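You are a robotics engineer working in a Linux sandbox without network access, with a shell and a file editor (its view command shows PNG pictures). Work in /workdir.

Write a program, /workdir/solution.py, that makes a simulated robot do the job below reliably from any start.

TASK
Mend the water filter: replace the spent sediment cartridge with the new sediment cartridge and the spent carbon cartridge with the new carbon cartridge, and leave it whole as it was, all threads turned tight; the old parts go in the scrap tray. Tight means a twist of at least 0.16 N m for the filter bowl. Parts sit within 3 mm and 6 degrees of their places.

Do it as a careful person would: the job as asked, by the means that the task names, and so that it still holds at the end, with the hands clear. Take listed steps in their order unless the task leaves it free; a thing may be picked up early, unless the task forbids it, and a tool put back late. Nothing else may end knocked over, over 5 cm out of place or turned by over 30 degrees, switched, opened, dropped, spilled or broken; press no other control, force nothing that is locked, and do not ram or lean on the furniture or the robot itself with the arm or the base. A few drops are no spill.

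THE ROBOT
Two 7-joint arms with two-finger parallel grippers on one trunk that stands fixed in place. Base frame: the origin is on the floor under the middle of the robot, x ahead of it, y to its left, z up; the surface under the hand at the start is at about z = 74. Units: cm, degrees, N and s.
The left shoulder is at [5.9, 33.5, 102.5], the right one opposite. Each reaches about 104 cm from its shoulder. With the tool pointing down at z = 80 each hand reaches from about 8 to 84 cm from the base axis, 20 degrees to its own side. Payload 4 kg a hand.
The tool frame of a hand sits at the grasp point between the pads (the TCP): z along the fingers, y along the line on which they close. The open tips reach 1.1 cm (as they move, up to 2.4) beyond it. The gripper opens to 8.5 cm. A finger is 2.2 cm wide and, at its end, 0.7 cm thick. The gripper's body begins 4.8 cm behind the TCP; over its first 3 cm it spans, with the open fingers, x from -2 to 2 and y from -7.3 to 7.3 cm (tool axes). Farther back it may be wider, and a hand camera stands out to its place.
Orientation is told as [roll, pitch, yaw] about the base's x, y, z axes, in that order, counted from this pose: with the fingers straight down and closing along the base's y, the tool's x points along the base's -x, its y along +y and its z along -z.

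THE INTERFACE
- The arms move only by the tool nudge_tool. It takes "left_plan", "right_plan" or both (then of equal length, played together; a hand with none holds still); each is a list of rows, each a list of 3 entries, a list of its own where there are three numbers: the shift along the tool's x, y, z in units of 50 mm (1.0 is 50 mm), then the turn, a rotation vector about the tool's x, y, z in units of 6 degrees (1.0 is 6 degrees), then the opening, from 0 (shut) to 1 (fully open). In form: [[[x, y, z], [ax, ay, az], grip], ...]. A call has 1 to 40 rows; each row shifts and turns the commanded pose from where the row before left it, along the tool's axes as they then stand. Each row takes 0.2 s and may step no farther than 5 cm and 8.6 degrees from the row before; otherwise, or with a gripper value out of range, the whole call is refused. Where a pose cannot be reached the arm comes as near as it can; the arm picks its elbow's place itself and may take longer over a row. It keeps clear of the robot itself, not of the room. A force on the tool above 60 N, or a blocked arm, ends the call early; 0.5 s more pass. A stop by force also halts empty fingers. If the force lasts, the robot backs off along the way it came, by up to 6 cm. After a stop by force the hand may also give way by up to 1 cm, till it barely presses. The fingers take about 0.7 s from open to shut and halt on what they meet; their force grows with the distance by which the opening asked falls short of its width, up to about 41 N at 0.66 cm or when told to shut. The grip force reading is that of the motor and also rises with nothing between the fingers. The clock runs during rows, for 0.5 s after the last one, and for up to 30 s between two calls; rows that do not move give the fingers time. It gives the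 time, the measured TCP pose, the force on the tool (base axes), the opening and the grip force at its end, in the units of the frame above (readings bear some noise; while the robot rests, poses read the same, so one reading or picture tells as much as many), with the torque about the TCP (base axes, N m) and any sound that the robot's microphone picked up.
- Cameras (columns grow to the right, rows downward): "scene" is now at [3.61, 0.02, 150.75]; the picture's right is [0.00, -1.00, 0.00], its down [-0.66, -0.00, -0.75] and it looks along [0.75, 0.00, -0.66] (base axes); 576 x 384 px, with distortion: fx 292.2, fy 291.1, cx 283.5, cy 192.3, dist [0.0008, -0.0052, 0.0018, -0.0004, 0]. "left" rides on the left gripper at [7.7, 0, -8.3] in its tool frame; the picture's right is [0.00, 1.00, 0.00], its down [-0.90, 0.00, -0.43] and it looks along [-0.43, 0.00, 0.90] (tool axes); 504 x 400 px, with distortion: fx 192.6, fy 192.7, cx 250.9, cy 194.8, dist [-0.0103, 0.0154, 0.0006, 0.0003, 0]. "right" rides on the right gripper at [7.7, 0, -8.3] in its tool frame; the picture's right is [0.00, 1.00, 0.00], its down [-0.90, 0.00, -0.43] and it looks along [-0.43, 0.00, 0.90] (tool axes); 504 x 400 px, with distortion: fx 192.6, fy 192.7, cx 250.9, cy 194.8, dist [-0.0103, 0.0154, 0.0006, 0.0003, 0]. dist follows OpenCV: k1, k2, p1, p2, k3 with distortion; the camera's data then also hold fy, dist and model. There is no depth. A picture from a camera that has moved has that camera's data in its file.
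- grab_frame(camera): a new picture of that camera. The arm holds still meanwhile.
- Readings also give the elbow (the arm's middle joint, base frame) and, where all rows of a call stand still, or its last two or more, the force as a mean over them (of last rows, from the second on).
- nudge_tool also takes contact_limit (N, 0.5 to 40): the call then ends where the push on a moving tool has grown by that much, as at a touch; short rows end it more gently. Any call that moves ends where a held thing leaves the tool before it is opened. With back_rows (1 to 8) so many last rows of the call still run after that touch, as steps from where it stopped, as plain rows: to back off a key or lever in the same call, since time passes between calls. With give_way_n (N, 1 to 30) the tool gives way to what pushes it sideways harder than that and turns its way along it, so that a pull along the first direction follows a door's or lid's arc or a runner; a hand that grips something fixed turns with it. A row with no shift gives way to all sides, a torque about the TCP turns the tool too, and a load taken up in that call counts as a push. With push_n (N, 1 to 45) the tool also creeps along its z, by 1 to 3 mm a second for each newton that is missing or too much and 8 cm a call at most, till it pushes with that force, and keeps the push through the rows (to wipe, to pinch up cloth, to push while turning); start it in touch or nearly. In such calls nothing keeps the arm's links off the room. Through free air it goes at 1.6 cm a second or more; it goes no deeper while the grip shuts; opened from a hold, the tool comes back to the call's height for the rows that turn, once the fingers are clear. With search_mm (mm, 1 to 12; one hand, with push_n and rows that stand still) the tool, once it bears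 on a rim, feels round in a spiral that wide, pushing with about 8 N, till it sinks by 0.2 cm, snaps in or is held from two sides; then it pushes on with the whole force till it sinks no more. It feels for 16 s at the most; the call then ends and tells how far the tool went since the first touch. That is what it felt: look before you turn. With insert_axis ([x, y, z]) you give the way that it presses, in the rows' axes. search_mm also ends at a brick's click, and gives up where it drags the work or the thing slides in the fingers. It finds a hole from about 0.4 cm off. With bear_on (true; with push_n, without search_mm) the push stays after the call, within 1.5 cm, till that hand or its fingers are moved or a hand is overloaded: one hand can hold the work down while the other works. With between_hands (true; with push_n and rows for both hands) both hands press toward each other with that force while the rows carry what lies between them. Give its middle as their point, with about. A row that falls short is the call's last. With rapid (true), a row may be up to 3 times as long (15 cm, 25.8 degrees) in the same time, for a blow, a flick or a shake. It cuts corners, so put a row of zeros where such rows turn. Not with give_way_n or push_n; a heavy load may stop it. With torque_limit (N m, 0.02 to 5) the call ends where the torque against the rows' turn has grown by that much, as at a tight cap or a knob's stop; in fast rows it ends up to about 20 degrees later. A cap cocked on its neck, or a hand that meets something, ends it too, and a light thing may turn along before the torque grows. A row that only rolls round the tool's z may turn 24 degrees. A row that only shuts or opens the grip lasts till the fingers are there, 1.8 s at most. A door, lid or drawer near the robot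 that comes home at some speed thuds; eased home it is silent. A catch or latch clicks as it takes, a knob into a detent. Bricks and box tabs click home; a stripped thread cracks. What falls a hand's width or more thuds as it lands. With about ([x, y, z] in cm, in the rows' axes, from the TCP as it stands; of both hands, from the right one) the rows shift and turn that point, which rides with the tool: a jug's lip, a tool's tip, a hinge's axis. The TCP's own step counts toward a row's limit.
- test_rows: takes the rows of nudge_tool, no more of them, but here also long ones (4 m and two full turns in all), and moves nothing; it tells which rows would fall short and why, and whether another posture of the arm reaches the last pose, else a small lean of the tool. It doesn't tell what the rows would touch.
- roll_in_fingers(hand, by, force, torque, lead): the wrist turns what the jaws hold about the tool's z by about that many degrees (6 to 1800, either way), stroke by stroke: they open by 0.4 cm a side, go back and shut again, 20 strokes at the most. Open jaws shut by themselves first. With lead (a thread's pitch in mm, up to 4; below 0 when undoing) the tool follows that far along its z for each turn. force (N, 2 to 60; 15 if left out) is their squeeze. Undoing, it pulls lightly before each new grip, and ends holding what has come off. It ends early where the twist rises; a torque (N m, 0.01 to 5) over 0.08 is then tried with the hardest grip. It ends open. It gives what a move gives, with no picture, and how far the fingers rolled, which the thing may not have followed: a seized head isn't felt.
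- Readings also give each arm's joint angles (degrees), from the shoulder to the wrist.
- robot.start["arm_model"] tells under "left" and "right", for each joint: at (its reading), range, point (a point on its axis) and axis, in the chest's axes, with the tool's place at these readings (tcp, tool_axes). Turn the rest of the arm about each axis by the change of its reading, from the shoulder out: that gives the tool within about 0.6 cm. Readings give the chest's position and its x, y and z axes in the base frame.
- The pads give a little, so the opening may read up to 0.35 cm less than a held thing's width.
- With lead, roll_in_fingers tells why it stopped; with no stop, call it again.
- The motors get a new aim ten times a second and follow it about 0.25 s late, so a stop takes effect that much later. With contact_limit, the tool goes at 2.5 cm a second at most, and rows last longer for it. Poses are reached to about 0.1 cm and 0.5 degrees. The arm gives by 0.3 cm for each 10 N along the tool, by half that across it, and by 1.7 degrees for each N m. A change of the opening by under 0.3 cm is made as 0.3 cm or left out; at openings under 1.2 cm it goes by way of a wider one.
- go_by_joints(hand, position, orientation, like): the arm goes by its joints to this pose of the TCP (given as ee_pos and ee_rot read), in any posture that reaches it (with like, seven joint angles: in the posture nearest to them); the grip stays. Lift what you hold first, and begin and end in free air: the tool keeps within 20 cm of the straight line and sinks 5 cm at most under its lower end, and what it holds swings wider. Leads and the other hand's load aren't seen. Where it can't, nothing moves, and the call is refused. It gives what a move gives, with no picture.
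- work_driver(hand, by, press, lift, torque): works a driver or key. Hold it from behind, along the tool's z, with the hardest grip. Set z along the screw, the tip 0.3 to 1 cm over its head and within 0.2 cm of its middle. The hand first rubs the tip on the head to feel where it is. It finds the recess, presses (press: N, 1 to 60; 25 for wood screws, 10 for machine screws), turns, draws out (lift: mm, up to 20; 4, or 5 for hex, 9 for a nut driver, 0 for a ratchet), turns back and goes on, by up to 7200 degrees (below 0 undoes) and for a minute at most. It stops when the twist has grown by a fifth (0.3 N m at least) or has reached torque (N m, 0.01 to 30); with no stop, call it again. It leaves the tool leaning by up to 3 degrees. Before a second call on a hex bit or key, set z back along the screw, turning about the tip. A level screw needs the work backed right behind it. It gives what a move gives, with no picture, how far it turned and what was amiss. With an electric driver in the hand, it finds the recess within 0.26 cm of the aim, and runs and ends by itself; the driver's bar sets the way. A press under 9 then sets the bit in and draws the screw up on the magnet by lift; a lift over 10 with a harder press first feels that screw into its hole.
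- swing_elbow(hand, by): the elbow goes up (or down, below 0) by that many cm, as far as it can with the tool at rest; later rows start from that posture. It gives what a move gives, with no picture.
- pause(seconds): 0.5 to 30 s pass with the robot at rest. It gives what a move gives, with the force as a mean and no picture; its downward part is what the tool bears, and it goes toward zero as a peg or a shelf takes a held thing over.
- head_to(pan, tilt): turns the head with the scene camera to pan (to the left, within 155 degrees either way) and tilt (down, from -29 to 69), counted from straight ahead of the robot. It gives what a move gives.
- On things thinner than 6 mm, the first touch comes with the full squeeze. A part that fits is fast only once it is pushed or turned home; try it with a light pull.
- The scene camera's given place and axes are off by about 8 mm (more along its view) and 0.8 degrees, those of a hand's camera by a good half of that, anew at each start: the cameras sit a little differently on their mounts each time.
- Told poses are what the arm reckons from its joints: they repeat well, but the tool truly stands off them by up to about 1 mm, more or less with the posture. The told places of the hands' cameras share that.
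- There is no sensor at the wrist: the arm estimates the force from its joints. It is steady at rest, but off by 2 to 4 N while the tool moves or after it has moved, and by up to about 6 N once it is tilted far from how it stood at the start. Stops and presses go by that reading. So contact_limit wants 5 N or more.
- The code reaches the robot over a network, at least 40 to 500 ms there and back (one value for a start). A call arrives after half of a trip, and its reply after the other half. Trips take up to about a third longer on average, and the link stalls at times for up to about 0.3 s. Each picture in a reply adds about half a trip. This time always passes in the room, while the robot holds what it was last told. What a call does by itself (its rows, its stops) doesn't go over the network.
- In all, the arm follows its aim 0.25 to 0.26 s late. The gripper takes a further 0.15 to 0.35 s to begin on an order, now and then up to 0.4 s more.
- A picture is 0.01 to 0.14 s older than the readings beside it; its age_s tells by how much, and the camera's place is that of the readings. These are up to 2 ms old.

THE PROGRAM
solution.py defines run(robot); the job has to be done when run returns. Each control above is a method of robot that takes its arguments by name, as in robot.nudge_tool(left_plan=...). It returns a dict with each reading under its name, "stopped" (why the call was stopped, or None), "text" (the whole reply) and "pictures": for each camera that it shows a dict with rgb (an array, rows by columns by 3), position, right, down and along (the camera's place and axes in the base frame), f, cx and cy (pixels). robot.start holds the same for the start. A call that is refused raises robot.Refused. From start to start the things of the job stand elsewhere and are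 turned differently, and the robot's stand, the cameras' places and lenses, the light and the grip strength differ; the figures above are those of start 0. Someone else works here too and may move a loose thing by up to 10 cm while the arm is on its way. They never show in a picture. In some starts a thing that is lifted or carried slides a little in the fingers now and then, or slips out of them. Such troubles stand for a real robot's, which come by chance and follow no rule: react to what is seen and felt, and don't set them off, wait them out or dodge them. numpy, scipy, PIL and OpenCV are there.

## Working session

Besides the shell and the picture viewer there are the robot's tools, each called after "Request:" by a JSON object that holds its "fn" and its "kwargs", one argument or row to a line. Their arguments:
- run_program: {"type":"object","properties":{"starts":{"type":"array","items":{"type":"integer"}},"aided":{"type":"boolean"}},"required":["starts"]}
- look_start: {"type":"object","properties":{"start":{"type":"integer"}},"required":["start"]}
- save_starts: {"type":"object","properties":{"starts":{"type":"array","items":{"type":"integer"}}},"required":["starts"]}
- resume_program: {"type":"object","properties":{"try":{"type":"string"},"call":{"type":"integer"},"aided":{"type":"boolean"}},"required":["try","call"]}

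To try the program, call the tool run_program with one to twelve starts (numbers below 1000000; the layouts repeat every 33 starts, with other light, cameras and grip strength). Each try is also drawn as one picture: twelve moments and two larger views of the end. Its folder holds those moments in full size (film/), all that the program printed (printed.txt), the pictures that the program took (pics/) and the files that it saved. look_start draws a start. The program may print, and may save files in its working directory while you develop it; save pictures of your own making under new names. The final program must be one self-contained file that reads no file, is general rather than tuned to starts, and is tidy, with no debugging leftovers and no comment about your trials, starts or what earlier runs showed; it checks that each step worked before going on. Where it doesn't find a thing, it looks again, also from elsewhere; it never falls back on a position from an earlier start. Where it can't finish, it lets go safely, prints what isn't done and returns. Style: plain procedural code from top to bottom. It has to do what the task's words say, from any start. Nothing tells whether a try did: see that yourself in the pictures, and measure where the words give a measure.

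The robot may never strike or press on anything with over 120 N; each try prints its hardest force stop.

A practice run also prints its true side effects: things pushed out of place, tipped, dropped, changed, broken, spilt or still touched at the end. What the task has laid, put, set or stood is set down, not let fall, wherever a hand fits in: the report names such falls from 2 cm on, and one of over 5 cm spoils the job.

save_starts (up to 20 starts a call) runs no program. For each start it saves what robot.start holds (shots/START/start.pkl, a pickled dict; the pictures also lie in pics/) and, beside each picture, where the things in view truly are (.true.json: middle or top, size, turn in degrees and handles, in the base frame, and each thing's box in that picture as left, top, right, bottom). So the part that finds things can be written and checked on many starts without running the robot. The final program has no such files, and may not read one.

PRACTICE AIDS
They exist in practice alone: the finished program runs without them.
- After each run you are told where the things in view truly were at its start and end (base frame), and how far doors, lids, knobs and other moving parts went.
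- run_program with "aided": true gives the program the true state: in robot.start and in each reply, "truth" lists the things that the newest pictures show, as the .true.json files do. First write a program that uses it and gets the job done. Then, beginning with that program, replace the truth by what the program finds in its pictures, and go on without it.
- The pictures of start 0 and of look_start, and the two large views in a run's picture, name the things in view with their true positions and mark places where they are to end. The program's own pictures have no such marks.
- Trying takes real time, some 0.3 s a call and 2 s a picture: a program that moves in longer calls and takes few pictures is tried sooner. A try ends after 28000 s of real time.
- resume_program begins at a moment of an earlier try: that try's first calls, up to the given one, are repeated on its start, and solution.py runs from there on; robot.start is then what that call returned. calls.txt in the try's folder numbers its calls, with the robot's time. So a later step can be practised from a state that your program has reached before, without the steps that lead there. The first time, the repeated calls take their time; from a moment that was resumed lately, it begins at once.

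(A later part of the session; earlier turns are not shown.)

```bash
cd /workdir; cat dev/p_1see.py
```

```text
# ---------------------------------------------------------------- pictures

def project(view, points, mount=None):
    """Pixels of base-frame points; those behind the camera come out far off the picture."""
    mount = mounts[view['camera']] if mount is None else mount
    seen = (points - view['eye']) @ (Rotation.from_rotvec(mount[:3]).as_matrix() @ view['axes']).T + mount[3:]
    x, y = np.moveaxis(np.clip(seen[..., :2] / np.maximum(seen[..., 2:], 1e-3), -3, 3), -1, 0)
    k1, k2, p1, p2, k3 = view['dist']
    r2 = np.minimum(x * x + y * y, 3.5)
    radial = 1 + r2 * (k1 + r2 * (k2 + r2 * k3))
    return np.stack([x * radial + 2 * p1 * x * y + p2 * (r2 + 2 * x * x),
                     y * radial + p1 * (r2 + 2 * y * y) + 2 * p2 * x * y], -1) * view['focal'] + view['middle']


def sample(image, pixels, outside=0.0):
    """Interpolated values of an image at an array of pixels."""
    flat = pixels.reshape(-1, 2).astype(np.float32)
    grid = np.resize(flat, (len(flat) // 1024 + 1, 1024, 2))
    values = cv2.remap(image, grid, None, cv2.INTER_LINEAR, borderMode=cv2.BORDER_CONSTANT, borderValue=(outside,) * 3)
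    return values.reshape(-1, *image.shape[2:])[:len(flat)].reshape(pixels.shape[:-1] + image.shape[2:])


def open_part(view, balls):
    """A mask of the pixels that these balls (base frame) leave free."""
    height, width = view['rgb'].shape[:2]
    pixels = np.stack(np.meshgrid(np.arange(2, width, 4), np.arange(2, height, 4)), -1)
    rays = unit(np.dstack([(pixels - view['middle']) / view['focal'], np.ones(pixels.shape[:2])])) @ view['axes']
    towards = balls[:, :3] - view['eye']
    span = np.linalg.norm(towards, axis=1)
    far = span > balls[:, 3] + 1
    covered = rays @ unit(towards[far]).T > np.sqrt(1 - ((balls[far, 3] + 0.3) / span[far]) ** 2)
    mask = cv2.resize((~covered.any(-1)).astype(np.float32), (width, height))
    return cv2.erode(mask, np.ones((5, 5), np.uint8), borderValue=0)


def develop(picture, camera, balls):
    """A picture with its camera's data and a map of likeness for each colour, judged against the table's wood."""
    axes = Rotation.from_matrix(np.array([picture['right'], picture['down'], picture['along']], float)).as_matrix()
    rgb = cv2.GaussianBlur(picture['rgb'].astype(np.float32), (0, 0), 0.7)
    view = dict(camera=camera, rgb=rgb, axes=axes, eye=np.array(picture['position'], float),
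                focal=np.array([picture['f'], picture.get('fy', picture['f'])]),
                middle=np.array([picture['cx'], picture['cy']]), dist=picture.get('dist', np.zeros(5)))
    view['free'] = open_part(view, balls)
    log = np.log(rgb + 4)
    red, cool, light = log[..., 0] - log[..., 1], log[..., 2] - log[..., 0], log[..., 1]
    table = project(view, np.stack(np.meshgrid(np.arange(46, 80, 0.7), np.arange(-45, 45, 0.7), TABLE), -1).reshape(-1, 3))
    table = table[sample(view['free'], table) > 0.9]
    if len(table) < 300:
        table = np.argwhere(view['free'] > 0.9)[::50, ::-1]
    tones = sample(np.dstack([red, cool, light]), table)
    if camera not in wood_tint:
        warm = tones[(tones[:, 1] < np.percentile(tones[:, 1], 70)) & (tones[:, 0] < np.median(tones[:, 0]) + 0.2)]
        wood_tint[camera] = np.median(warm[:, :2], axis=0)
    wooden = np.abs(tones[:, :2] - wood_tint[camera]).sum(1) < 0.2
    red, cool = red - wood_tint[camera][0], cool - wood_tint[camera][1]
    light = light - np.median(tones[wooden if wooden.sum() > 50 else slice(None), 2])
    neutral = ramp(cool, 0.15, 0.3) * ramp(cool, 0.95, 0.75)
    view['cool'] = cool
    view['maps'] = dict(wood=ramp(np.abs(cool), 0.3, 0.17) * ramp(light, -0.7, -0.4),
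                        steel=neutral * ramp(light, -0.55, -0.25), paper=neutral * ramp(light, -0.3, 0.0),
                        white=neutral * ramp(light, -0.35, 0.05), dark=neutral * ramp(light, 0.0, -0.3),
                        black=neutral * ramp(light, -0.2, -0.45), grey=neutral * ramp(light, 0.25, 0.0) * ramp(light, -1.3, -0.9),
                        brown=ramp(red - cool / 2, 0.13, 0.22) * ramp(red, 0.5, 0.38),
                        glass=ramp(cool, 0.08, 0.2) * ramp(cool, 0.95, 0.75) * ramp(light, -0.9, -0.6),
                        blue=ramp(cool, 0.7, 0.95), red=ramp(red, 0.35, 0.55))
    return view


def outline(solid, eye):
    """Points and tangents along a solid's silhouette, with the eye given in the thing's own frame."""
    shape, centre, half, _ = solid
    half, eye = np.array(half, float), eye - centre
    points, tangents = [], []
    if shape == 'box':
        for along in range(3):
            a, b = (along + 1) % 3, (along + 2) % 3
            steps = np.linspace(-1, 1, min(int(half[along] * 2.4), 28) + 2)[1:-1] * max(half[along] - 0.3, 0)
            for sa, sb in ((1, 1), (1, -1), (-1, 1), (-1, -1)):
                if (sa * eye[a] > half[a]) != (sb * eye[b] > half[b]):
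                    edge = np.zeros((len(steps), 3))
                    edge[:, along], edge[:, a], edge[:, b] = steps, sa * half[a], sb * half[b]
                    points += list(edge)
                    tangents += [np.eye(3)[along]] * len(steps)
    else:
        radius, length = half[0], half[2]
        facing = np.arctan2(eye[1], eye[0])
        spread = np.arccos(min(1, radius / (np.hypot(eye[0], eye[1]) + 1e-9)))
        for end in (-1, 1):
            for angle in np.linspace(-np.pi, np.pi, int(radius * 16), endpoint=False):
                if (abs(angle) < spread) != (end * eye[2] > length):
                    c, s = np.cos(facing + angle), np.sin(facing + angle)
                    points.append((radius * c, radius * s, end * length))
                    tangents.append((-s, c, 0))
            for z in np.linspace(-1, 1, int(length * 4) + 2)[1:-1] * length if spread > 0.5 else []:
                points.append((radius * np.cos(facing + end * spread), radius * np.sin(facing + end * spread), z))
                tangents.append(UP)
    return np.array(points) + centre, np.array(tangents, float)


def in_sight(view, points, blockers):
    """Which points are in the picture with neither the robot nor one of the (thing, solid) pairs before them."""
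    steps = np.minimum(np.arange(0.4, 24, 0.6), np.linalg.norm(view['eye'] - points, axis=1)[:, None])
    path = points[:, None] + unit(view['eye'] - points)[:, None] * steps[..., None]
    clear = sample(view['free'], project(view, points)) > 0.9
    for thing, solid in blockers:
        clear &= distance_to_solid(thing, solid, path).min(1) > 0.1
    return clear


def match_edges(view, thing, others, reach):
    """Outline points of a thing (own frame), their normals in the picture, the edges found near them, and weights."""
    found = []
    offsets = np.arange(-reach - 3, reach + 3.01, 0.5)
    for solid in thing['solids']:
        if solid[3] is None:
            continue
        local, tangents = outline(solid, (view['eye'] - thing['centre']) @ thing['axes'])
        points = local @ thing['axes'].T + thing['centre']
        blockers = [(t, s) for t in [thing] + others for s in t['solids'] if not (t is thing and s is solid) and s[3] != 'red']
        clear = in_sight(view, points, blockers)
        if not clear.any():
            continue
        local, tangents, points = local[clear], tangents[clear], points[clear]
        pixels = project(view, points)
        along = unit(project(view, points + 0.01 * tangents @ thing['axes'].T) - pixels + 1e-9)
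        normals = along[:, ::-1] * [1, -1]
        inside = project(view, thing['axes'] @ solid[1] + thing['centre'])
        normals *= np.where(((pixels - inside) * normals).sum(1) < 0, -1, 1)[:, None]
        lines = pixels[:, None] + normals[:, None] * offsets[:, None]
        colours = sum(sample(view['rgb'], lines + k * along[:, None]) for k in (-1, 0, 1)) / 3
        like = sample(view['maps'][solid[3]], lines)
        slope = np.linalg.norm(colours[:, 2:] - colours[:, :-2], axis=-1)
        before, middle, after = slope[:, 4:-6], slope[:, 5:-5], slope[:, 6:-4]
        inner, outer = (like[:, :-12] + like[:, 2:-10]) / 2, (like[:, 12:] + like[:, 10:-2]) / 2
        merit = ramp(middle, 2, 14) * (0.1 + 0.9 * inner) * (1 - 0.6 * outer) * (middle >= before) * (middle > after)
        merit *= sample(view['free'], lines[:, 6:-6]) > 0.9
        best = (merit * np.exp(-0.5 * (offsets[6:-6] / reach) ** 2) * middle ** 0.3).argmax(1)
        rows = np.arange(len(best))
        a, b, c = before[rows, best], middle[rows, best], after[rows, best]
        shift = offsets[6:-6][best] + np.clip(0.25 * (a - c) / np.minimum(a - 2 * b + c, -1e-6), -0.25, 0.25)
        found.append((local, normals, pixels + normals * shift[:, None], merit[rows, best]))
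    return [np.concatenate(column) for column in zip(*found)] if found else None


def shifted(thing, step):
    """The thing moved by step: a rotation vector about its centre, then a shift."""
    return dict(thing, centre=thing['centre'] + step[3:], axes=Rotation.from_rotvec(step[:3]).as_matrix() @ thing['axes'])


def fit(views, thing, freedom, others=(), reaches=(10, 6, 4, 2.5, 2.5), calibrate=None):
    """Move a thing until its outline lies on the edges in the views.

    freedom has a row for each way in which it may move, of the size that is to be expected.
    With calibrate, that camera's mount is fitted too. Returns the thing, the share of its visible
    outline that lies on fitting edges, and the number of outline points in sight.
    """
    count = len(freedom)
    mount_size = np.repeat([0.006, 0.3], 3)
    x = np.r_[np.zeros(count), mounts[calibrate] / mount_size] if calibrate else np.zeros(count)
    matches = []

    def errors(x):
        moved = shifted(thing, x[:count] @ freedom)
        return np.concatenate([((project(view, local @ moved['axes'].T + moved['centre'],
                                         x[count:] * mount_size if view['camera'] == calibrate else None) - edges) * normals).sum(1)
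                               for view, (local, normals, edges, _) in matches])

    for reach in reaches:
        matches = [(view, match_edges(view, shifted(thing, x[:count] @ freedom), list(others), reach)) for view in views]
        matches = [m for m in matches if m[1]]
        if not matches:
            return thing, 0.0, 0
        merit = np.concatenate([m[1][3] for m in matches])
        slopes = np.column_stack([errors(x + 1e-4 * e) for e in np.eye(len(x))])
        slopes = (slopes - errors(x)[:, None]) / 1e-4
        for width in (0.8, 0.5, 0.3, 0.25):
            error = errors(x)
            weight = merit / (1 + (error / (width * reach)) ** 2) ** 2
            x = x - np.linalg.solve(slopes.T @ (slopes * weight[:, None]) + np.eye(len(x)), slopes.T @ (weight * error) + x)
        if calibrate:
            mounts[calibrate] = x[count:] * mount_size
    return shifted(thing, x[:count] @ freedom), np.mean((np.abs(errors(x)) < 1.3) & (merit > 0.15)), len(merit)



# ---------------------------------------------------------------- finding things

def stances(name):
    """The ways in which a thing may rest on the table: (axes, height of its centre)."""
    if name in FURNITURE:
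        return [(turn_about(UP, turn) @ things[name]['axes'], things[name]['centre'][2]) for turn in range(-90, 90, 6)]
    if name in CARTRIDGES:
        return [(np.eye(3), TABLE + 4.8)] + [(axes_around(level(h)), TABLE + 1.7) for h in range(0, 180, 12)]
    return [(np.eye(3), TABLE)] + [(axes_around(unit(level(h) - 0.08 * UP)), TABLE + 2.9) for h in range(0, 360, 15)]


def marks(thing):
    """For each coloured solid: its colour, points within it, and points just around it."""
    spread = np.random.default_rng(0).uniform(-1, 1, (600, 3))
    for solid in thing['solids']:
        _, centre, half, colour = solid
        if colour:
            rest = [dict(thing, solids=[s for s in thing['solids'] if s is not solid and s[3]])]
            within, around = ((centre + spread * size) @ thing['axes'].T + thing['centre']
                              for size in (np.multiply(half, 0.95), half + 2.5 * np.sign(half)))
            within = within[(distance_to_solid(thing, solid, within) < 1e-6) & (distance_to_things(rest, within + UP) > 0)]
            around = around[(distance_to_solid(thing, solid, np.array([around, around - 1.5 * UP])).min(0) > 1.0)
                            & (around[:, 2] > TABLE) & (distance_to_things(rest, around) > 0)]
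            count = 24 if max(half) < 8 else 60
            yield colour, within[:count], around[:count]


def unexplained(view, others):
    """A mask of the pixels that show neither the robot nor one of these things, the tray aside."""
    mask = view['free'].copy()
    corners = np.array(np.meshgrid([-1, 1], [-1, 1], [-1, 1])).reshape(3, -1).T
    rims = np.array([level(a) + z * UP for a in range(0, 360, 30) for z in (-1, 1)])
    for thing in others:
        for shape, centre, half, colour in thing['solids']:
            points = (centre + (corners if shape == 'box' else rims) * half) @ thing['axes'].T + thing['centre']
            if colour not in (None, 'red') and ((points - view['eye']) @ view['axes'][2]).min() > 1:
                cv2.fillConvexPoly(mask, cv2.convexHull(project(view, points).astype(np.int32)), 0)
    return mask


def likely_poses(views, solids, rests, others, count):
    """The poses on the table that best suit the colours in the views, with their scores."""
    cell = 0.7
    grid = np.stack(np.meshgrid(np.arange(22, 118, cell), np.arange(-75, 75, cell), 0, indexing='ij'), -1)[:, :, 0]
    masks = [unexplained(view, others) for view in views]
    layers = {}

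    def likeness(colour, points):
        total = 0
        for x, y, z in points:
            if (colour, round(z)) not in layers:
                seen = sum(sample(np.dstack([view['maps'][colour] * mask, mask]), project(view, grid + round(z) * UP))
                           for view, mask in zip(views, masks))
                layers[colour, round(z)] = seen[..., 0] / np.maximum(seen[..., 1], 1)
            total = total + np.roll(layers[colour, round(z)], (-round(x / cell), -round(y / cell)), (0, 1))
        return total / max(len(points), 1)

    scores = np.array([np.mean([likeness(colour, within) * (0.6 + 0.4 * likeness('wood', around)) - 0.7 * likeness(colour, around)
                                for colour, within, around in marks(new_thing(solids, height * UP, axes))], axis=0)
                       for axes, height in rests])
    scores *= (grid[..., 0] > 35) & (np.abs(grid[..., 1]) < 55) & (np.hypot(grid[..., 0], grid[..., 1]) < 104)
    poses = []
    while len(poses) < count and scores.max() > 0.08:
        k, i, j = np.unravel_index(scores.argmax(), scores.shape)
        poses.append((new_thing(solids, grid[i, j] + rests[k][1] * UP, rests[k][0]), scores.max()))
        alike = [np.abs(axes.T @ rests[k][0]).diagonal().min() > 0.75 for axes, _ in rests]
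        scores[alike, max(i - 5, 0):i + 6, max(j - 5, 0):j + 6] = 0
    return poses


def filled(views, thing, others):
    """How well the part of a thing that is in sight has its colours."""
    blockers = [(t, s) for t in others for s in t['solids'] if s[3] != 'red']
    shares = []
    for colour, within, _ in marks(thing):
        seen = np.concatenate([sample(view['maps'][colour], project(view, within))[in_sight(view, within, blockers)] for view in views])
        shares += [seen.mean()] if len(seen) else []
    return np.mean(shares) if shares else 0.0


def leeway(turn, shift, tilt=0.0, rise=0.0):
    """Freedom for fit: degrees about the vertical, cm along the table, degrees of tilt and cm of height."""
    sizes = np.r_[np.radians([tilt, tilt, turn]), shift, shift, rise]
    return np.diag(sizes)[sizes > 0]


def model_of(name):
    """A thing as it is to be fitted: the manifold includes what is in its sockets."""
    parts = [(shape, centre + part['local'][0], half, colour if colour == 'blue' else None)
             for part in things.values() if part['holder'] == name for shape, centre, half, colour in part['solids']]
    return dict(things[name], solids=things[name]['solids'] + parts)


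def all_but(name):
    return [thing for other, thing in things.items() if name not in (other, thing['holder'])]


def measure(views, name, guess, freedom, **options):
    """The guess fitted to the views, and a figure from 0 to 1 for how surely the thing is there."""
    options.setdefault('reaches', (4, 3, 2.5) if views[0]['camera'] == 'scene' else (12, 8, 6, 4, 2.5, 2.5))
    others = [thing for thing in all_but(name) if np.linalg.norm(thing['centre'] - guess['centre']) < 45]
    found, share, count = fit(views, guess, freedom, others, **options)
    return found, share * ramp(count, 5, 25) * ramp(filled(views, found, others), 0.1, 0.6)


def search(views, name):
    """The likeliest pose of a thing anywhere on the table, and how sure it is."""
    freedom = leeway(15, 2) if name in FURNITURE else leeway(15, 2, 15, 1.5) if len(views) > 1 else leeway(15, 2, 0, 0.5)
    found = [measure(views, name, guess, freedom) + (score,)
             for guess, score in likely_poses(views, model_of(name)['solids'], stances(name), all_but(name), 5)]
    return max(found, key=lambda entry: entry[1] * entry[2] ** 0.5, default=(None, 0.0))[:2]


def free_room(view):
    """Points on the table, and how far each is from anything that is not plain wood."""
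    cell = 0.5
    grid = np.stack(np.meshgrid(np.arange(28, 90, cell), np.arange(-55, 55, cell), TABLE, indexing='ij'), -1)[:, :, 0]
    pixels = project(view, grid)
    tone = np.log(sample(view['rgb'], pixels) + 4)
    contrast = np.abs(tone - cv2.GaussianBlur(tone, (0, 0), 2)).max(-1)
    plain = (sample((view['maps']['wood'] + view['maps']['white']) * view['free'], pixels) > 0.4) & (contrast < 0.07)
    plain = cv2.medianBlur(np.pad(plain[2:-2, 2:-2], 2).astype(np.uint8), 3) * (contrast < 0.12).astype(np.uint8)
    room = cv2.distanceTransform(plain, cv2.DIST_L2, 5) * cell
    patches = cv2.connectedComponents((room > 1).astype(np.uint8))[1]
    beside_manifold = np.linalg.norm(grid - things['manifold']['centre'], axis=-1) < 13
    room *= np.isin(patches, patches[beside_manifold & (room > 1)])
    return grid[::4, ::4].reshape(-1, 3), room[::4, ::4].ravel()
```

```bash
cd /workdir; cat dev/p_2arm.py
```

```text
# ---------------------------------------------------------------- what is where

def reading(hand, what):
    return state['readings'][f'{hand}_{what}']


def pose(holder):
    """The place and axes of a hand's TCP, or of a thing."""
    if holder in HANDS:
        return np.array(reading(holder, 'ee_pos'), float), Rotation.from_euler('xyz', reading(holder, 'ee_rot'), degrees=True).as_matrix() @ DOWN
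    return things[holder]['centre'], things[holder]['axes']


def load_of(hand):
    return next((name for name, thing in things.items() if thing['holder'] == hand), None)


def follow_holders():
    for thing in things.values():
        if thing['holder']:
            place, axes = pose(thing['holder'])
            thing['centre'], thing['axes'] = place + axes @ thing['local'][0], axes @ thing['local'][1]


def believe(name, found, rough=False):
    """Take over a measured pose."""
    thing = things[name]
    thing.update(centre=found['centre'], axes=found['axes'], rough=rough)
    if thing['holder']:
        place, axes = pose(thing['holder'])
        thing['local'] = (found['centre'] - place) @ axes, axes.T @ found['axes']
    elif name in CARTRIDGES and abs(thing['axes'][2, 2]) < 0.07 and thing['centre'][2] < TABLE + 1.85 and not in_tray(name):
        thing.update(centre=np.r_[thing['centre'][:2], TABLE + 1.5], axes=axes_around(level(heading_of(thing['axes'][:, 2]))))
    follow_holders()


def in_socket(name, height=None):
    """A part as it stands when it has just been put into or onto its socket."""
    place, axes = pose('manifold')
    height = height or (SEATED if name in CARTRIDGES else BOWL_LOOSE)
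    return new_thing(solids_of(name), place + axes @ [SOCKETS[kind_of(name)], 0, height], axes)


def mount(name, height=None):
    things[name]['holder'] = 'manifold'
    believe(name, in_socket(name, height))


def mounted(name):
    return things[name]['holder'] == 'manifold'


def in_tray(name):
    place, axes = pose('tray')
    return not things[name]['holder'] and (np.abs((things[name]['centre'] - place) @ axes) < [7.5, 6.0, 5.5]).all()


def kind_of(name):
    return next(kind for kind in SOCKETS if kind in name)


def balls_of(hand, opening=None):
    """The balls of a hand and its load, in the tool frame."""
    balls = gripper_balls(reading(hand, 'grip_width') if opening is None else opening)
    name = load_of(hand)
    return np.vstack([balls, load_balls(things[name]['solids'], *things[name]['local'])]) if name else balls


def placed(balls, places, axes):
    return places[..., None, :] + balls[:, :3] @ np.swapaxes(axes, -1, -2)


def clearance(balls, places, axes, others):
    """For each tool pose, the least gap between the balls and the things."""
    return (distance_to_things(others, placed(balls, places, axes)) - balls[:, 3]).min(-1)


def lowest(balls, places, axes):
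    return (placed(balls, places, axes)[..., 2] - balls[:, 3]).min(-1)


# ---------------------------------------------------------------- moving

def command(control, **arguments):
    robot = state['robot']
    try:
        reply = getattr(robot, control)(**arguments)
    except robot.Refused as refusal:
        raise Mishap(f'{control} was refused: {refusal}')
    if 'left_ee_pos' in reply:
        state['readings'] = reply
        follow_holders()
        for hand in HANDS:
            name = load_of(hand)
            if name and reading(hand, 'grip_width') < 1.5:
                things[name].update(holder=None, rough=True, centre=np.r_[things[name]['centre'][:2], TABLE + 1.5])
                raise Mishap(f'the {name} slipped out of the fingers')
    return reply


def look(camera):
    picture = command('grab_frame', camera=camera)['pictures'][camera]
    balls = [(gripper_balls(reading(hand, 'grip_width')), hand) for hand in HANDS]
    return develop(picture, camera, np.vstack([np.column_stack([placed(b, *pose(hand)), b[:, 3]]) for b, hand in balls]))


def row(hand, shift=(0, 0, 0), turn=(0, 0, 0)):
    return [[float(v) / 5 for v in shift], [float(v) / 6 for v in turn], arms[hand]['opening'] / FULL_OPENING]


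def rows_through(hand, poses, stride=4.5, swing=8.0):
    """Rows from the present pose through these poses."""
    place, axes = pose(hand)
    rows = []
    for next_place, next_axes in poses:
        turn = Rotation.from_matrix(axes.T @ next_axes).as_rotvec()
        count = int(max(np.linalg.norm(next_place - place) / stride, np.degrees(np.linalg.norm(turn)) / swing)) + 1
        rows += [row(hand, (next_place - place) @ axes @ Rotation.from_rotvec(turn * k / count).as_matrix() / count,
                     np.degrees(turn) / count) for k in range(count)]
        place, axes = next_place, next_axes
    return rows


def play(hand, rows, **limits):
    """Play rows; True if one of the limits stopped them."""
    for first in range(0, len(rows), 40):
        reply = command('nudge_tool', **{f'{hand}_plan': rows[first:first + 40]}, **limits)
        if reply['stopped'] and limits:
            return True
        if reply['stopped'] or 'out of reach' in reply['text']:
            raise Mishap(f"the {hand} arm did not get through: {reply['stopped'] or 'out of reach'}")
    return False


def within_reach(hand, rows):
    return 'fall short' not in command('test_rows', **{f'{hand}_plan': rows})['text']


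def set_opening(hand, opening):
    arms[hand]['opening'] = min(float(opening), FULL_OPENING)
    play(hand, [row(hand)] * 2)


def settle_at(hand, place, axes):
    """Go to a nearby pose in free air, and make up for what the first move leaves."""
    for _ in range(3):
        now, now_axes = pose(hand)
        if np.linalg.norm(now - place) < 0.07 and np.abs(now_axes - axes).max() < 0.008:
            return
        play(hand, rows_through(hand, [(place, axes)], 2.0))


def feel_way(hand, place, axes, beyond=0.0):
    """Go straight to a place, or that far beyond it, unless something is touched twice at the same spot.

    Returns how far short of the place the tool stands.
    """
    way = unit(place - pose(hand)[0] + 1e-9)
    touched_at = None
    for _ in range(4):
        slow = min(1.2 if beyond else 0.3, (place - pose(hand)[0]) @ way)
        stops = np.linspace(-slow, beyond, int(max(slow + beyond, 0) / 0.16) + 2)
        stopped = play(hand, rows_through(hand, [(place + stop * way, axes) for stop in stops]), contact_limit=6)
        short = (place - pose(hand)[0]) @ way
        if not stopped or short < 0.25 or touched_at is not None and abs(short - touched_at) < 0.35:
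            break
        touched_at = short
        play(hand, rows_through(hand, [(pose(hand)[0] - 0.6 * way, axes)]))
    return short


def wrist_offset(hand, places, axes):
    return places - arms[hand]['lengths'][2] * axes[..., 2] - arms[hand]['shoulder']


def posture(hand, places, axes):
    """With the elbow up: the wrist's distance from the shoulder, its bend, its roll about the tool's z,
    and the forearm's swivel."""
    upper, fore, _ = arms[hand]['lengths']
    offset = wrist_offset(hand, places, axes)
    span, out = np.linalg.norm(offset, axis=-1), unit(offset)
    dip = np.arccos(np.clip((span ** 2 + fore ** 2 - upper ** 2) / (2 * span * fore), -1, 1))[..., None]
    below = unit(out * out[..., 2:] - UP)
    frame = np.stack([below * np.cos(dip) - out * np.sin(dip), np.cross(out, below), out * np.cos(dip) + below * np.sin(dip)], -2)
    tool = frame @ axes
    return span, np.degrees(np.arccos(np.clip(tool[..., 2, 2], -1, 1))), -heading_of(tool[..., 2, :]), heading_of(tool[..., 2])


def wrist_roll(hand):
    return reading(hand, 'joint angles')[6] * arms[hand]['roll_sign']


def rolls_along(hand, places, axes):
    """The wrist's roll to be expected along a path that starts at the present pose."""
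    rolls = np.degrees(np.unwrap(np.radians(posture(hand, places, axes)[2])))
    return wrist_roll(hand) + rolls - rolls[0]


def room_to_rise(hand, places, axes, ways):
    """How far the tool can go along these ways before the arm is stretched out."""
    offset = wrist_offset(hand, places, axes)
    ahead = (offset * ways).sum(-1)
    return np.sqrt(np.maximum(ahead ** 2 + MAX_SPAN ** 2 - (offset ** 2).sum(-1), 0)) - ahead


def way_out(axes):
    """The steepest way up that keeps to the plane between the fingers."""
    return unit(UP - axes[..., 1] * axes[..., 2:, 1])


def rise(hand):
    """Take the hand and its load straight up from among the things."""
    place, axes = pose(hand)
    way = way_out(axes)
    height = min(HEADROOM - lowest(balls_of(hand), place, axes), room_to_rise(hand, place, axes, way))
    if height > 0.7:
        play(hand, rows_through(hand, [(place + 1.5 * way * min(height / 3, 1), axes), (place + height * way, axes)], 2.0))


def lean_and_spin(axes):
    """A tool's orientation as a rotation vector that leans it, and its yaw before that."""
    lean = unit(np.cross(-UP, axes[:, 2]) + 1e-12) * np.arccos(np.clip(-axes[2, 2], -1, 1))
    return lean, heading_of((Rotation.from_rotvec(-lean).as_matrix() @ axes @ DOWN)[:, 0])


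def routes(hand, goal, goal_axes):
    """Clear paths to a pose, from the straightest to those that go up and draw back towards the shoulder."""
    start, start_axes = pose(hand)
    (lean, spin), (goal_lean, goal_spin) = lean_and_spin(start_axes), lean_and_spin(goal_axes)
    balls = balls_of(hand, max(reading(hand, 'grip_width'), arms[hand]['opening']))
    for up, back in ((0, 0), (4, 0), (0, 6), (5, 8), (10, 12), (5, 18), (14, 22)):
        for turn in wrapped(goal_spin - spin) + np.array([0, -360, 360]):
            count = int(np.clip(max(np.linalg.norm(goal - start) / 4, abs(turn) / 7, np.linalg.norm(goal_lean - lean) * 9, up + back), 2, 36))
            share = np.linspace(0, 1, count + 1)[:, None]
            places = start + share * (goal - start)
            bulge = np.minimum(4 * np.minimum(share, 1 - share), 1)
            places = places + bulge * (up * UP + back * unit((arms[hand]['shoulder'] - places) * [1, 1, 0]))
            axes = Rotation.from_rotvec(lean + share * (goal_lean - lean)).as_matrix() @ turn_about(UP, spin + share[:, 0] * turn) @ DOWN
            span, bend, _, _ = posture(hand, places, axes)
            if abs(rolls_along(hand, places, axes)[-1]) > 200 or span.max() > MAX_SPAN + 0.5 or bend.max() > 120:
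                continue
            gaps, floor = clearance(balls, places, axes, all_but(hand)), lowest(balls, places, axes)
            if gaps.min() > min(2.0, gaps[0] - 0.1, gaps[-1] - 0.1) and floor.min() > min(HEADROOM, floor[0], floor[-1]) - 0.5:
                yield list(zip(places[1:], axes[1:]))


def follow_route(hand, place, axes, onward=()):
    """Take the first route that the arm can follow, and the onward poses after it; False if there is none."""
    for path in routes(hand, place, axes):
        if within_reach(hand, rows_through(hand, path + list(onward), 99, 170)):
            play(hand, rows_through(hand, path) + [row(hand)])
            return True
    return False


def pointing_down(hand, place, roll, lean=0.0):
    """Tool axes over a place with this roll of the wrist, the fingers leaning away from the shoulder."""
    heading = heading_of(place - arms[hand]['shoulder'])
    return turn_about(level(heading - 90), lean) @ turn_about(UP, heading + 180 - roll) @ DOWN


def resting_place(hand):
    return arms[hand]['shoulder'] + [30, 11 * HANDS[hand], -2]


def park(hand, roll=None):
    """Take a hand off to its own side, out of the way and out of the scene camera's view."""
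    place = resting_place(hand)
    if roll is None and np.linalg.norm(pose(hand)[0] - place) < 3:
        return
    rise(hand)
    axes = pointing_down(hand, place, np.clip(wrist_roll(hand), -120, 120) if roll is None else roll)
    if roll is None and follow_route(hand, place, axes):
        return
    if roll is None:
        follow_route(hand, pose(hand)[0] * [0.8, 1, 0] + 102 * UP, pose(hand)[1])
    command('go_by_joints', hand=hand, position=place.tolist(), like=arms[hand]['easy'] + [0, 60, 0],
            orientation=Rotation.from_matrix(axes @ DOWN).as_euler('xyz', degrees=True).tolist())


def travel(hand, place, axes, onward=()):
    """Bring a hand to a pose above the things, from which it can go on to the onward poses."""
    for other in HANDS.keys() - {hand}:
        park(other)
    if np.linalg.norm(pose(hand)[0] - place) > 3:
        rise(hand)
    if not follow_route(hand, place, axes, onward):
        park(hand)
        park(hand, roll=0)
        if not follow_route(hand, place, axes, onward):
            raise Mishap(f'the {hand} arm finds no way to {place.round()}')
```

```bash
cd /workdir; cat dev/p_3plan.py
```

```text
# ---------------------------------------------------------------- keeping track of the things

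def view_from_above(hand, target, roll):
    """A picture of a spot on the table, taken with this roll of the wrist."""
    target = np.r_[target[:2], TABLE + 3]
    distance = np.linalg.norm((target - arms[hand]['shoulder'])[:2])
    axes = pointing_down(hand, target, roll, np.degrees(np.arcsin(np.clip((distance - 58) / 48, 0, 0.7))))
    place = target - 17 * axes[:, 2]
    arms[hand]['opening'] = FULL_OPENING
    balls = gripper_balls(FULL_OPENING)
    place = place + max(HEADROOM + 1 - lowest(balls, place, axes), 0) * UP
    for _ in range(8):
        if clearance(balls, place, axes, [things['leaflet']]) < 3 or posture(hand, place, axes)[0] > MAX_SPAN - 1:
            place = place - 2 * unit((place - arms[hand]['shoulder']) * [1, 1, 0])
    travel(hand, place, axes)
    return look(hand)


def views_from_above(hand, target, rolls):
    return [view_from_above(hand, target, roll) for roll in np.multiply(rolls, np.copysign(1, wrist_roll(hand)))]


def confirm(views, name):
    """Measure a thing again near where it is thought to be; False if it is not seen there."""
    found, sure = measure(views, name, model_of(name), leeway(5, 1) if name in FURNITURE else leeway(5, 1, 2, 0.2))
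    if sure < SURE and name in FURNITURE:
        found, sure = search(views, name)
    if sure >= SURE:
        believe(name, found)
    return sure >= SURE


def confirm_mounted(views, name):
    """Mount a part if the views show it in its place on the manifold."""
    home = in_socket(name)
    found, sure = measure(views, name, home, leeway(0, 0.3, 2, 0.7))
    off = found['centre'] - home['centre']
    if sure >= SURE and np.linalg.norm(off[:2]) < 0.5 and abs(off[2]) < 0.7 and found['axes'][2, 2] > 0.99:
        mount(name)
    return mounted(name)


def inspect(name):
    """Find a thing with a hand's camera: where it is thought to be, where it was, then all over the table."""
    thing = things[name]
    sweep = [np.array([x, y, TABLE], float) for x, y in ((55, 0), (55, -28), (75, -25), (72, 0), (75, 25), (55, 28))]
    hints = [spot for spot in [thing['centre']] + thing.pop('was', []) if abs(spot[1]) < 60]
    for spot in hints + sweep:
        views = views_from_above('left' if spot[1] > 0 else 'right', spot, (70, -70))
        if name not in FURNITURE and np.linalg.norm(spot - things['manifold']['centre']) < 20:
            if confirm(views, 'manifold') and confirm_mounted(views, name):
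                return
        found, sure = search(views, name)
        if sure >= SURE and np.linalg.norm((found['centre'] - spot)[:2]) > 10:
            views = views_from_above('left' if found['centre'][1] > 0 else 'right', found['centre'], (70, -70))
            found, sure = search(views, name)
        if sure >= SURE:
            believe(name, found)
            return
    raise Mishap(f'the {name} is nowhere to be seen')


def survey():
    """Look over the whole table and note roughly where anything that has moved is now."""
    for hand in HANDS:
        park(hand)
    state['overview'] = view = look('scene')
    for name, thing in things.items():
        if thing['holder']:
            continue
        found, sure = measure([view], name, model_of(name), leeway(3, 1))
        if not thing['rough'] and sure >= SURE and np.linalg.norm(found['centre'] - thing['centre']) < 1.2:
            continue
        found, sure = search([view], name)
        thing.update(rough=True, was=[thing['centre']])
        if sure > 0.35:
            believe(name, found, rough=True)


def calibrate(hand):
    """Measure the manifold from three sides, and with it how the hand's camera sits on its mount."""
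    mounts[hand] = np.zeros(6)
    views = views_from_above(hand, things['manifold']['centre'], (130, 15, -100))
    guess, _ = search(views, 'manifold')
    if guess:
        found, sure = measure(views, 'manifold', guess, leeway(10, 2), calibrate=hand, reaches=(12, 8, 6, 4, 3, 2.5, 2.5))
        if sure >= 0.72:
            believe('manifold', found)
            arms[hand]['calibrated'] = True
            return views
    mounts[hand] = np.zeros(6)
    inspect('manifold')
    raise Mishap(f'the {hand} camera did not get three like views of the manifold')


def tell_sockets_apart(views):
    """Of the two spent cartridges, the sediment one is the warmer in colour."""
    cool = [np.median([sample(view['cool'], project(view, things[f'spent {kind}']['centre'] + np.outer(np.linspace(0, 4, 9), UP)))
                       for view in views]) for kind in SOCKETS]
    if cool[0] > cool[1]:
        believe('manifold', shifted(things['manifold'], np.r_[np.pi * UP, 0, 0, 0]))


def get_bearings():
    """Calibrate all three cameras on the manifold."""
    if abs(things['manifold']['centre'][1]) > 60:
        inspect('manifold')
    for hand in HANDS:
        if not arms[hand]['calibrated']:
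            tell_sockets_apart(calibrate(hand))
    for hand in HANDS:
        park(hand)
    measure([look('scene')], 'manifold', model_of('manifold'), leeway(0.1, 0.05), calibrate='scene', reaches=(12, 8, 6, 4, 3, 2.5))
    survey()
    state['oriented'] = True


# ---------------------------------------------------------------- choosing grips and poses

def grip(name, slant, depth):
    """A part's centre and axes in the tool frame.

    Its axis crosses the fingers at this depth beyond the TCP; with a positive slant its foot points
    towards the camera's side.
    """
    axes = turn_about([0, 1, 0], slant) @ DOWN
    return depth * UP - (1.5 if name in CARTRIDGES else 6.1) * axes[:, 2], axes


def grips(name):
    """The ways to hold a part for carrying: (cost, slant, depth, opening)."""
    slants = {0: 0, 20: 0, 35: 0, 45: 0, 55: 0.6, 70: 1.0, 90: 1, -35: 2, -45: 2, -55: 2}
    depths = {0.6: 0, 1.55: 0.3, 2.1: 2.5} if name in CARTRIDGES else {0.0: 0, 0.8: 0.5}
    return [(a + b + c, slant, depth, width_of(name) + play) for slant, a in slants.items()
            for depth, b in depths.items() for play, c in ((2.4, 0), (1.3, 1.5))]


def width_of(name):
    return 3.0 if name in CARTRIDGES else 4.25


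def goals(name, where):
    """Poses in which a part may be put down: (cost, centre, axes)."""
    thing = things[name]
    if where == 'here':
        ends = (1, -1) if name in CARTRIDGES and not mounted(name) else (1,)
        return [(0, thing['centre'], axes_around(end * thing['axes'][:, 2])) for end in ends]
    if where == 'socket':
        return [(0, in_socket(name)['centre'], np.eye(3))]
    return tray_goals(name) if where == 'tray' else table_goals(name)


def tray_goals(name):
    """A cartridge lies best in one half of the tray, in line with its walls."""
    place, axes = pose('tray')
    rest = [thing for thing in all_but(name) if thing is not things['tray']]
    found = []
    for turn in range(0, 360, 15):
        heading, askew = heading_of(axes[:, 0]) + turn, abs(wrapped(4 * turn)) / 4
        for aside, extra in ((-2.6, 0), (2.6, 0), (-1.6, 1.5), (1.6, 1.5), (0, 3)):
            centre = place + aside * level(heading + 90) + 1.9 * UP
            line = centre + np.outer(np.linspace(-4.5, 4.5, 7), level(heading))
            to_wall = (np.array([7.7, 6.2]) - np.abs((line - place) @ axes)[:, :2]).min() - 1.3
            to_rest = distance_to_things(rest, line).min() - 1.5
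            if to_wall > 0:
                cost = extra + ramp(to_wall, 1, 0) + 5 * ramp(to_rest, 2, -1) + askew / 30
                found.append((cost, centre, axes_around(level(heading))))
    return found


def table_goals(name):
    """Bare spots near a part's socket, yet out of the way of the work there. Bowls had better stand."""
    spots, room = free_room(state['overview'])
    room = np.minimum(room, distance_to_things(all_but(name), spots + 2 * UP))
    for spot in state['bad spots']:
        room = np.minimum(room, np.linalg.norm(spots - spot, axis=1))
    to_sockets = np.min([np.linalg.norm((spots - in_socket(f'{kind} bowl')['centre'])[:, :2], axis=1) for kind in SOCKETS], axis=0)
    costs = (0.6 * np.maximum(10 - room, 0) + 0.3 * np.maximum(18 - to_sockets, 0) + 9 * (room < 4.5)
             + 0.05 * np.linalg.norm(spots - in_socket(name)['centre'], axis=1) + 0.1 * np.maximum(spots[:, 0] - 60, 0))
    best = np.argsort(costs)[:40]
    flat = [(costs[k] + 6, spots[k] + (1.5 if name in CARTRIDGES else 2.9) * UP, axes_around(level(heading)))
            for k in best[::4] for heading in (-20, 20, 160, 200)]
    return flat if name in CARTRIDGES else flat + [(costs[k], spots[k], np.eye(3)) for k in best]


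def obstacles(name, places):
    """What a hand that handles a part near these places has to keep clear of."""
    return [thing for other, thing in things.items()
            if other != name and np.linalg.norm(thing['centre'] - places, axis=-1).min() < 45
            and not (mounted(other) and kind_of(other) == kind_of(name))
            and not (other in CARTRIDGES and in_tray(other))]


def best_pose(hand, name, local, opening, targets, least_rise=7.0):
    """The cheapest tool pose that has a part, held like this, at one of the targets; None if there is none."""
    if not targets:
        return None
    spins = turn_about(UP, np.arange(0, 360, 7.5))
    extra, centres, target_axes = (np.repeat(column, len(spins), axis=0) for column in zip(*targets))
    axes = target_axes @ np.tile(spins, (len(targets), 1, 1)) @ local[1].T
    usable = (axes[:, 2, 2] < -0.5) & (np.abs(axes[:, 2, 1]) < 0.45)
    extra, centres, axes = extra[usable], centres[usable], axes[usable]
    places, ways = centres - axes @ local[0], way_out(axes)
    balls = np.vstack([gripper_balls(opening), gripper_balls(width_of(name))])
    floor = lowest(balls, places, axes)
    wanted = HEADROOM - np.minimum(floor, lowest(load_balls(things[name]['solids'], *local), places, axes))
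    rises = np.minimum(wanted, room_to_rise(hand, places, axes, ways))
    low, high = posture(hand, places, axes), posture(hand, places + rises[:, None] * ways, axes)
    span, bend, roll, swivel = np.maximum(np.abs(low), np.abs(high))
    costs = (extra + (np.arccos(np.clip(-axes[:, 2, 2], -1, 1)) / 0.8) ** 2 + 6 * np.abs(axes[:, 2, 1]) + 0.15 * (wanted - rises)
             + 1.5 * ramp(span, 64, MAX_SPAN) + 2 * ramp(low[0], 68, MAX_SPAN) + 2 * ramp(bend, 95, 112)
             + 2 * ramp(np.minimum(low[1], high[1]), 30, 10) + 3 * ramp(roll, 125, 175) + 3 * ramp(swivel, 100, 160)
             + 0.002 * np.abs(high[2] - wrist_roll(hand)) + 0.6 * state['setbacks'] * state['dice'].random(len(axes)))
    costs[(floor < TABLE + 0.05) | (rises < np.minimum(wanted, least_rise)) | (low[0] > MAX_SPAN) | (bend > 112) | (roll > 172)] = np.inf
    ranked = np.argsort(costs)[:min(np.isfinite(costs).sum(), 160)]
    for first in range(0, len(ranked), 32):
        batch = ranked[first:first + 32]
        way_down = places[batch] + np.multiply.outer([0, 0.15, 0.35, 0.65, 1], rises[batch, None] * ways[batch])
        gaps = (distance_to_things(obstacles(name, places[batch]), placed(balls, way_down, axes[batch])) - balls[:, 3]).min(0)
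        tips, bulk = gaps.min(1), gaps[:, balls[:, 3] > 1.5].min(1)
        totals = np.where((tips > 0.05) & (bulk > 0.5), costs[batch] + ramp(tips, 0.8, 0) + 3 * ramp(bulk, 3, 0.5), np.inf)
        k = batch[totals.argmin()]
        if np.isfinite(totals.min()):
            return dict(cost=totals.min(), hand=hand, local=local, opening=opening, place=places[k], axes=axes[k], rise=rises[k])
    return None


def rise_needed(name, at_socket):
    """A bowl has to pass over the top of the cartridge."""
    return 9.8 if at_socket and name not in CARTRIDGES else 7.0


def plan_carry(name, where):
    """The hand, grip and pose that serve best both for taking a part and for putting it down."""
    here, there = goals(name, 'here'), goals(name, where)
    picks = [(cost, best_pose(hand, name, grip(name, slant, depth), opening, here, rise_needed(name, mounted(name))))
             for hand in HANDS for cost, slant, depth, opening in grips(name)]
    best, least = None, np.inf
    for cost, pick in sorted(((cost + pick['cost'], pick) for cost, pick in picks if pick), key=lambda pair: pair[0]):
        if cost + min((target[0] for target in there), default=0) > least:
            break
        drop = best_pose(pick['hand'], name, pick['local'], width_of(name) + 1.1, there, rise_needed(name, where == 'socket'))
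        if drop and cost + drop['cost'] < least:
            best, least = pick, cost + drop['cost']
    return best


def plan_turning(name):
    """A grip for turning a bowl on its socket: from straight above if an arm reaches so, else leaning."""
    for slant in (0, -20, -32):
        plans = [best_pose(hand, name, grip(name, slant, 0.0), 6.4, goals(name, 'here'), rise_needed(name, True)) for hand in HANDS]
        if any(plans):
            return min(filter(None, plans), key=lambda plan: plan['cost'])
    raise Mishap(f'the {name} is out of reach')
```

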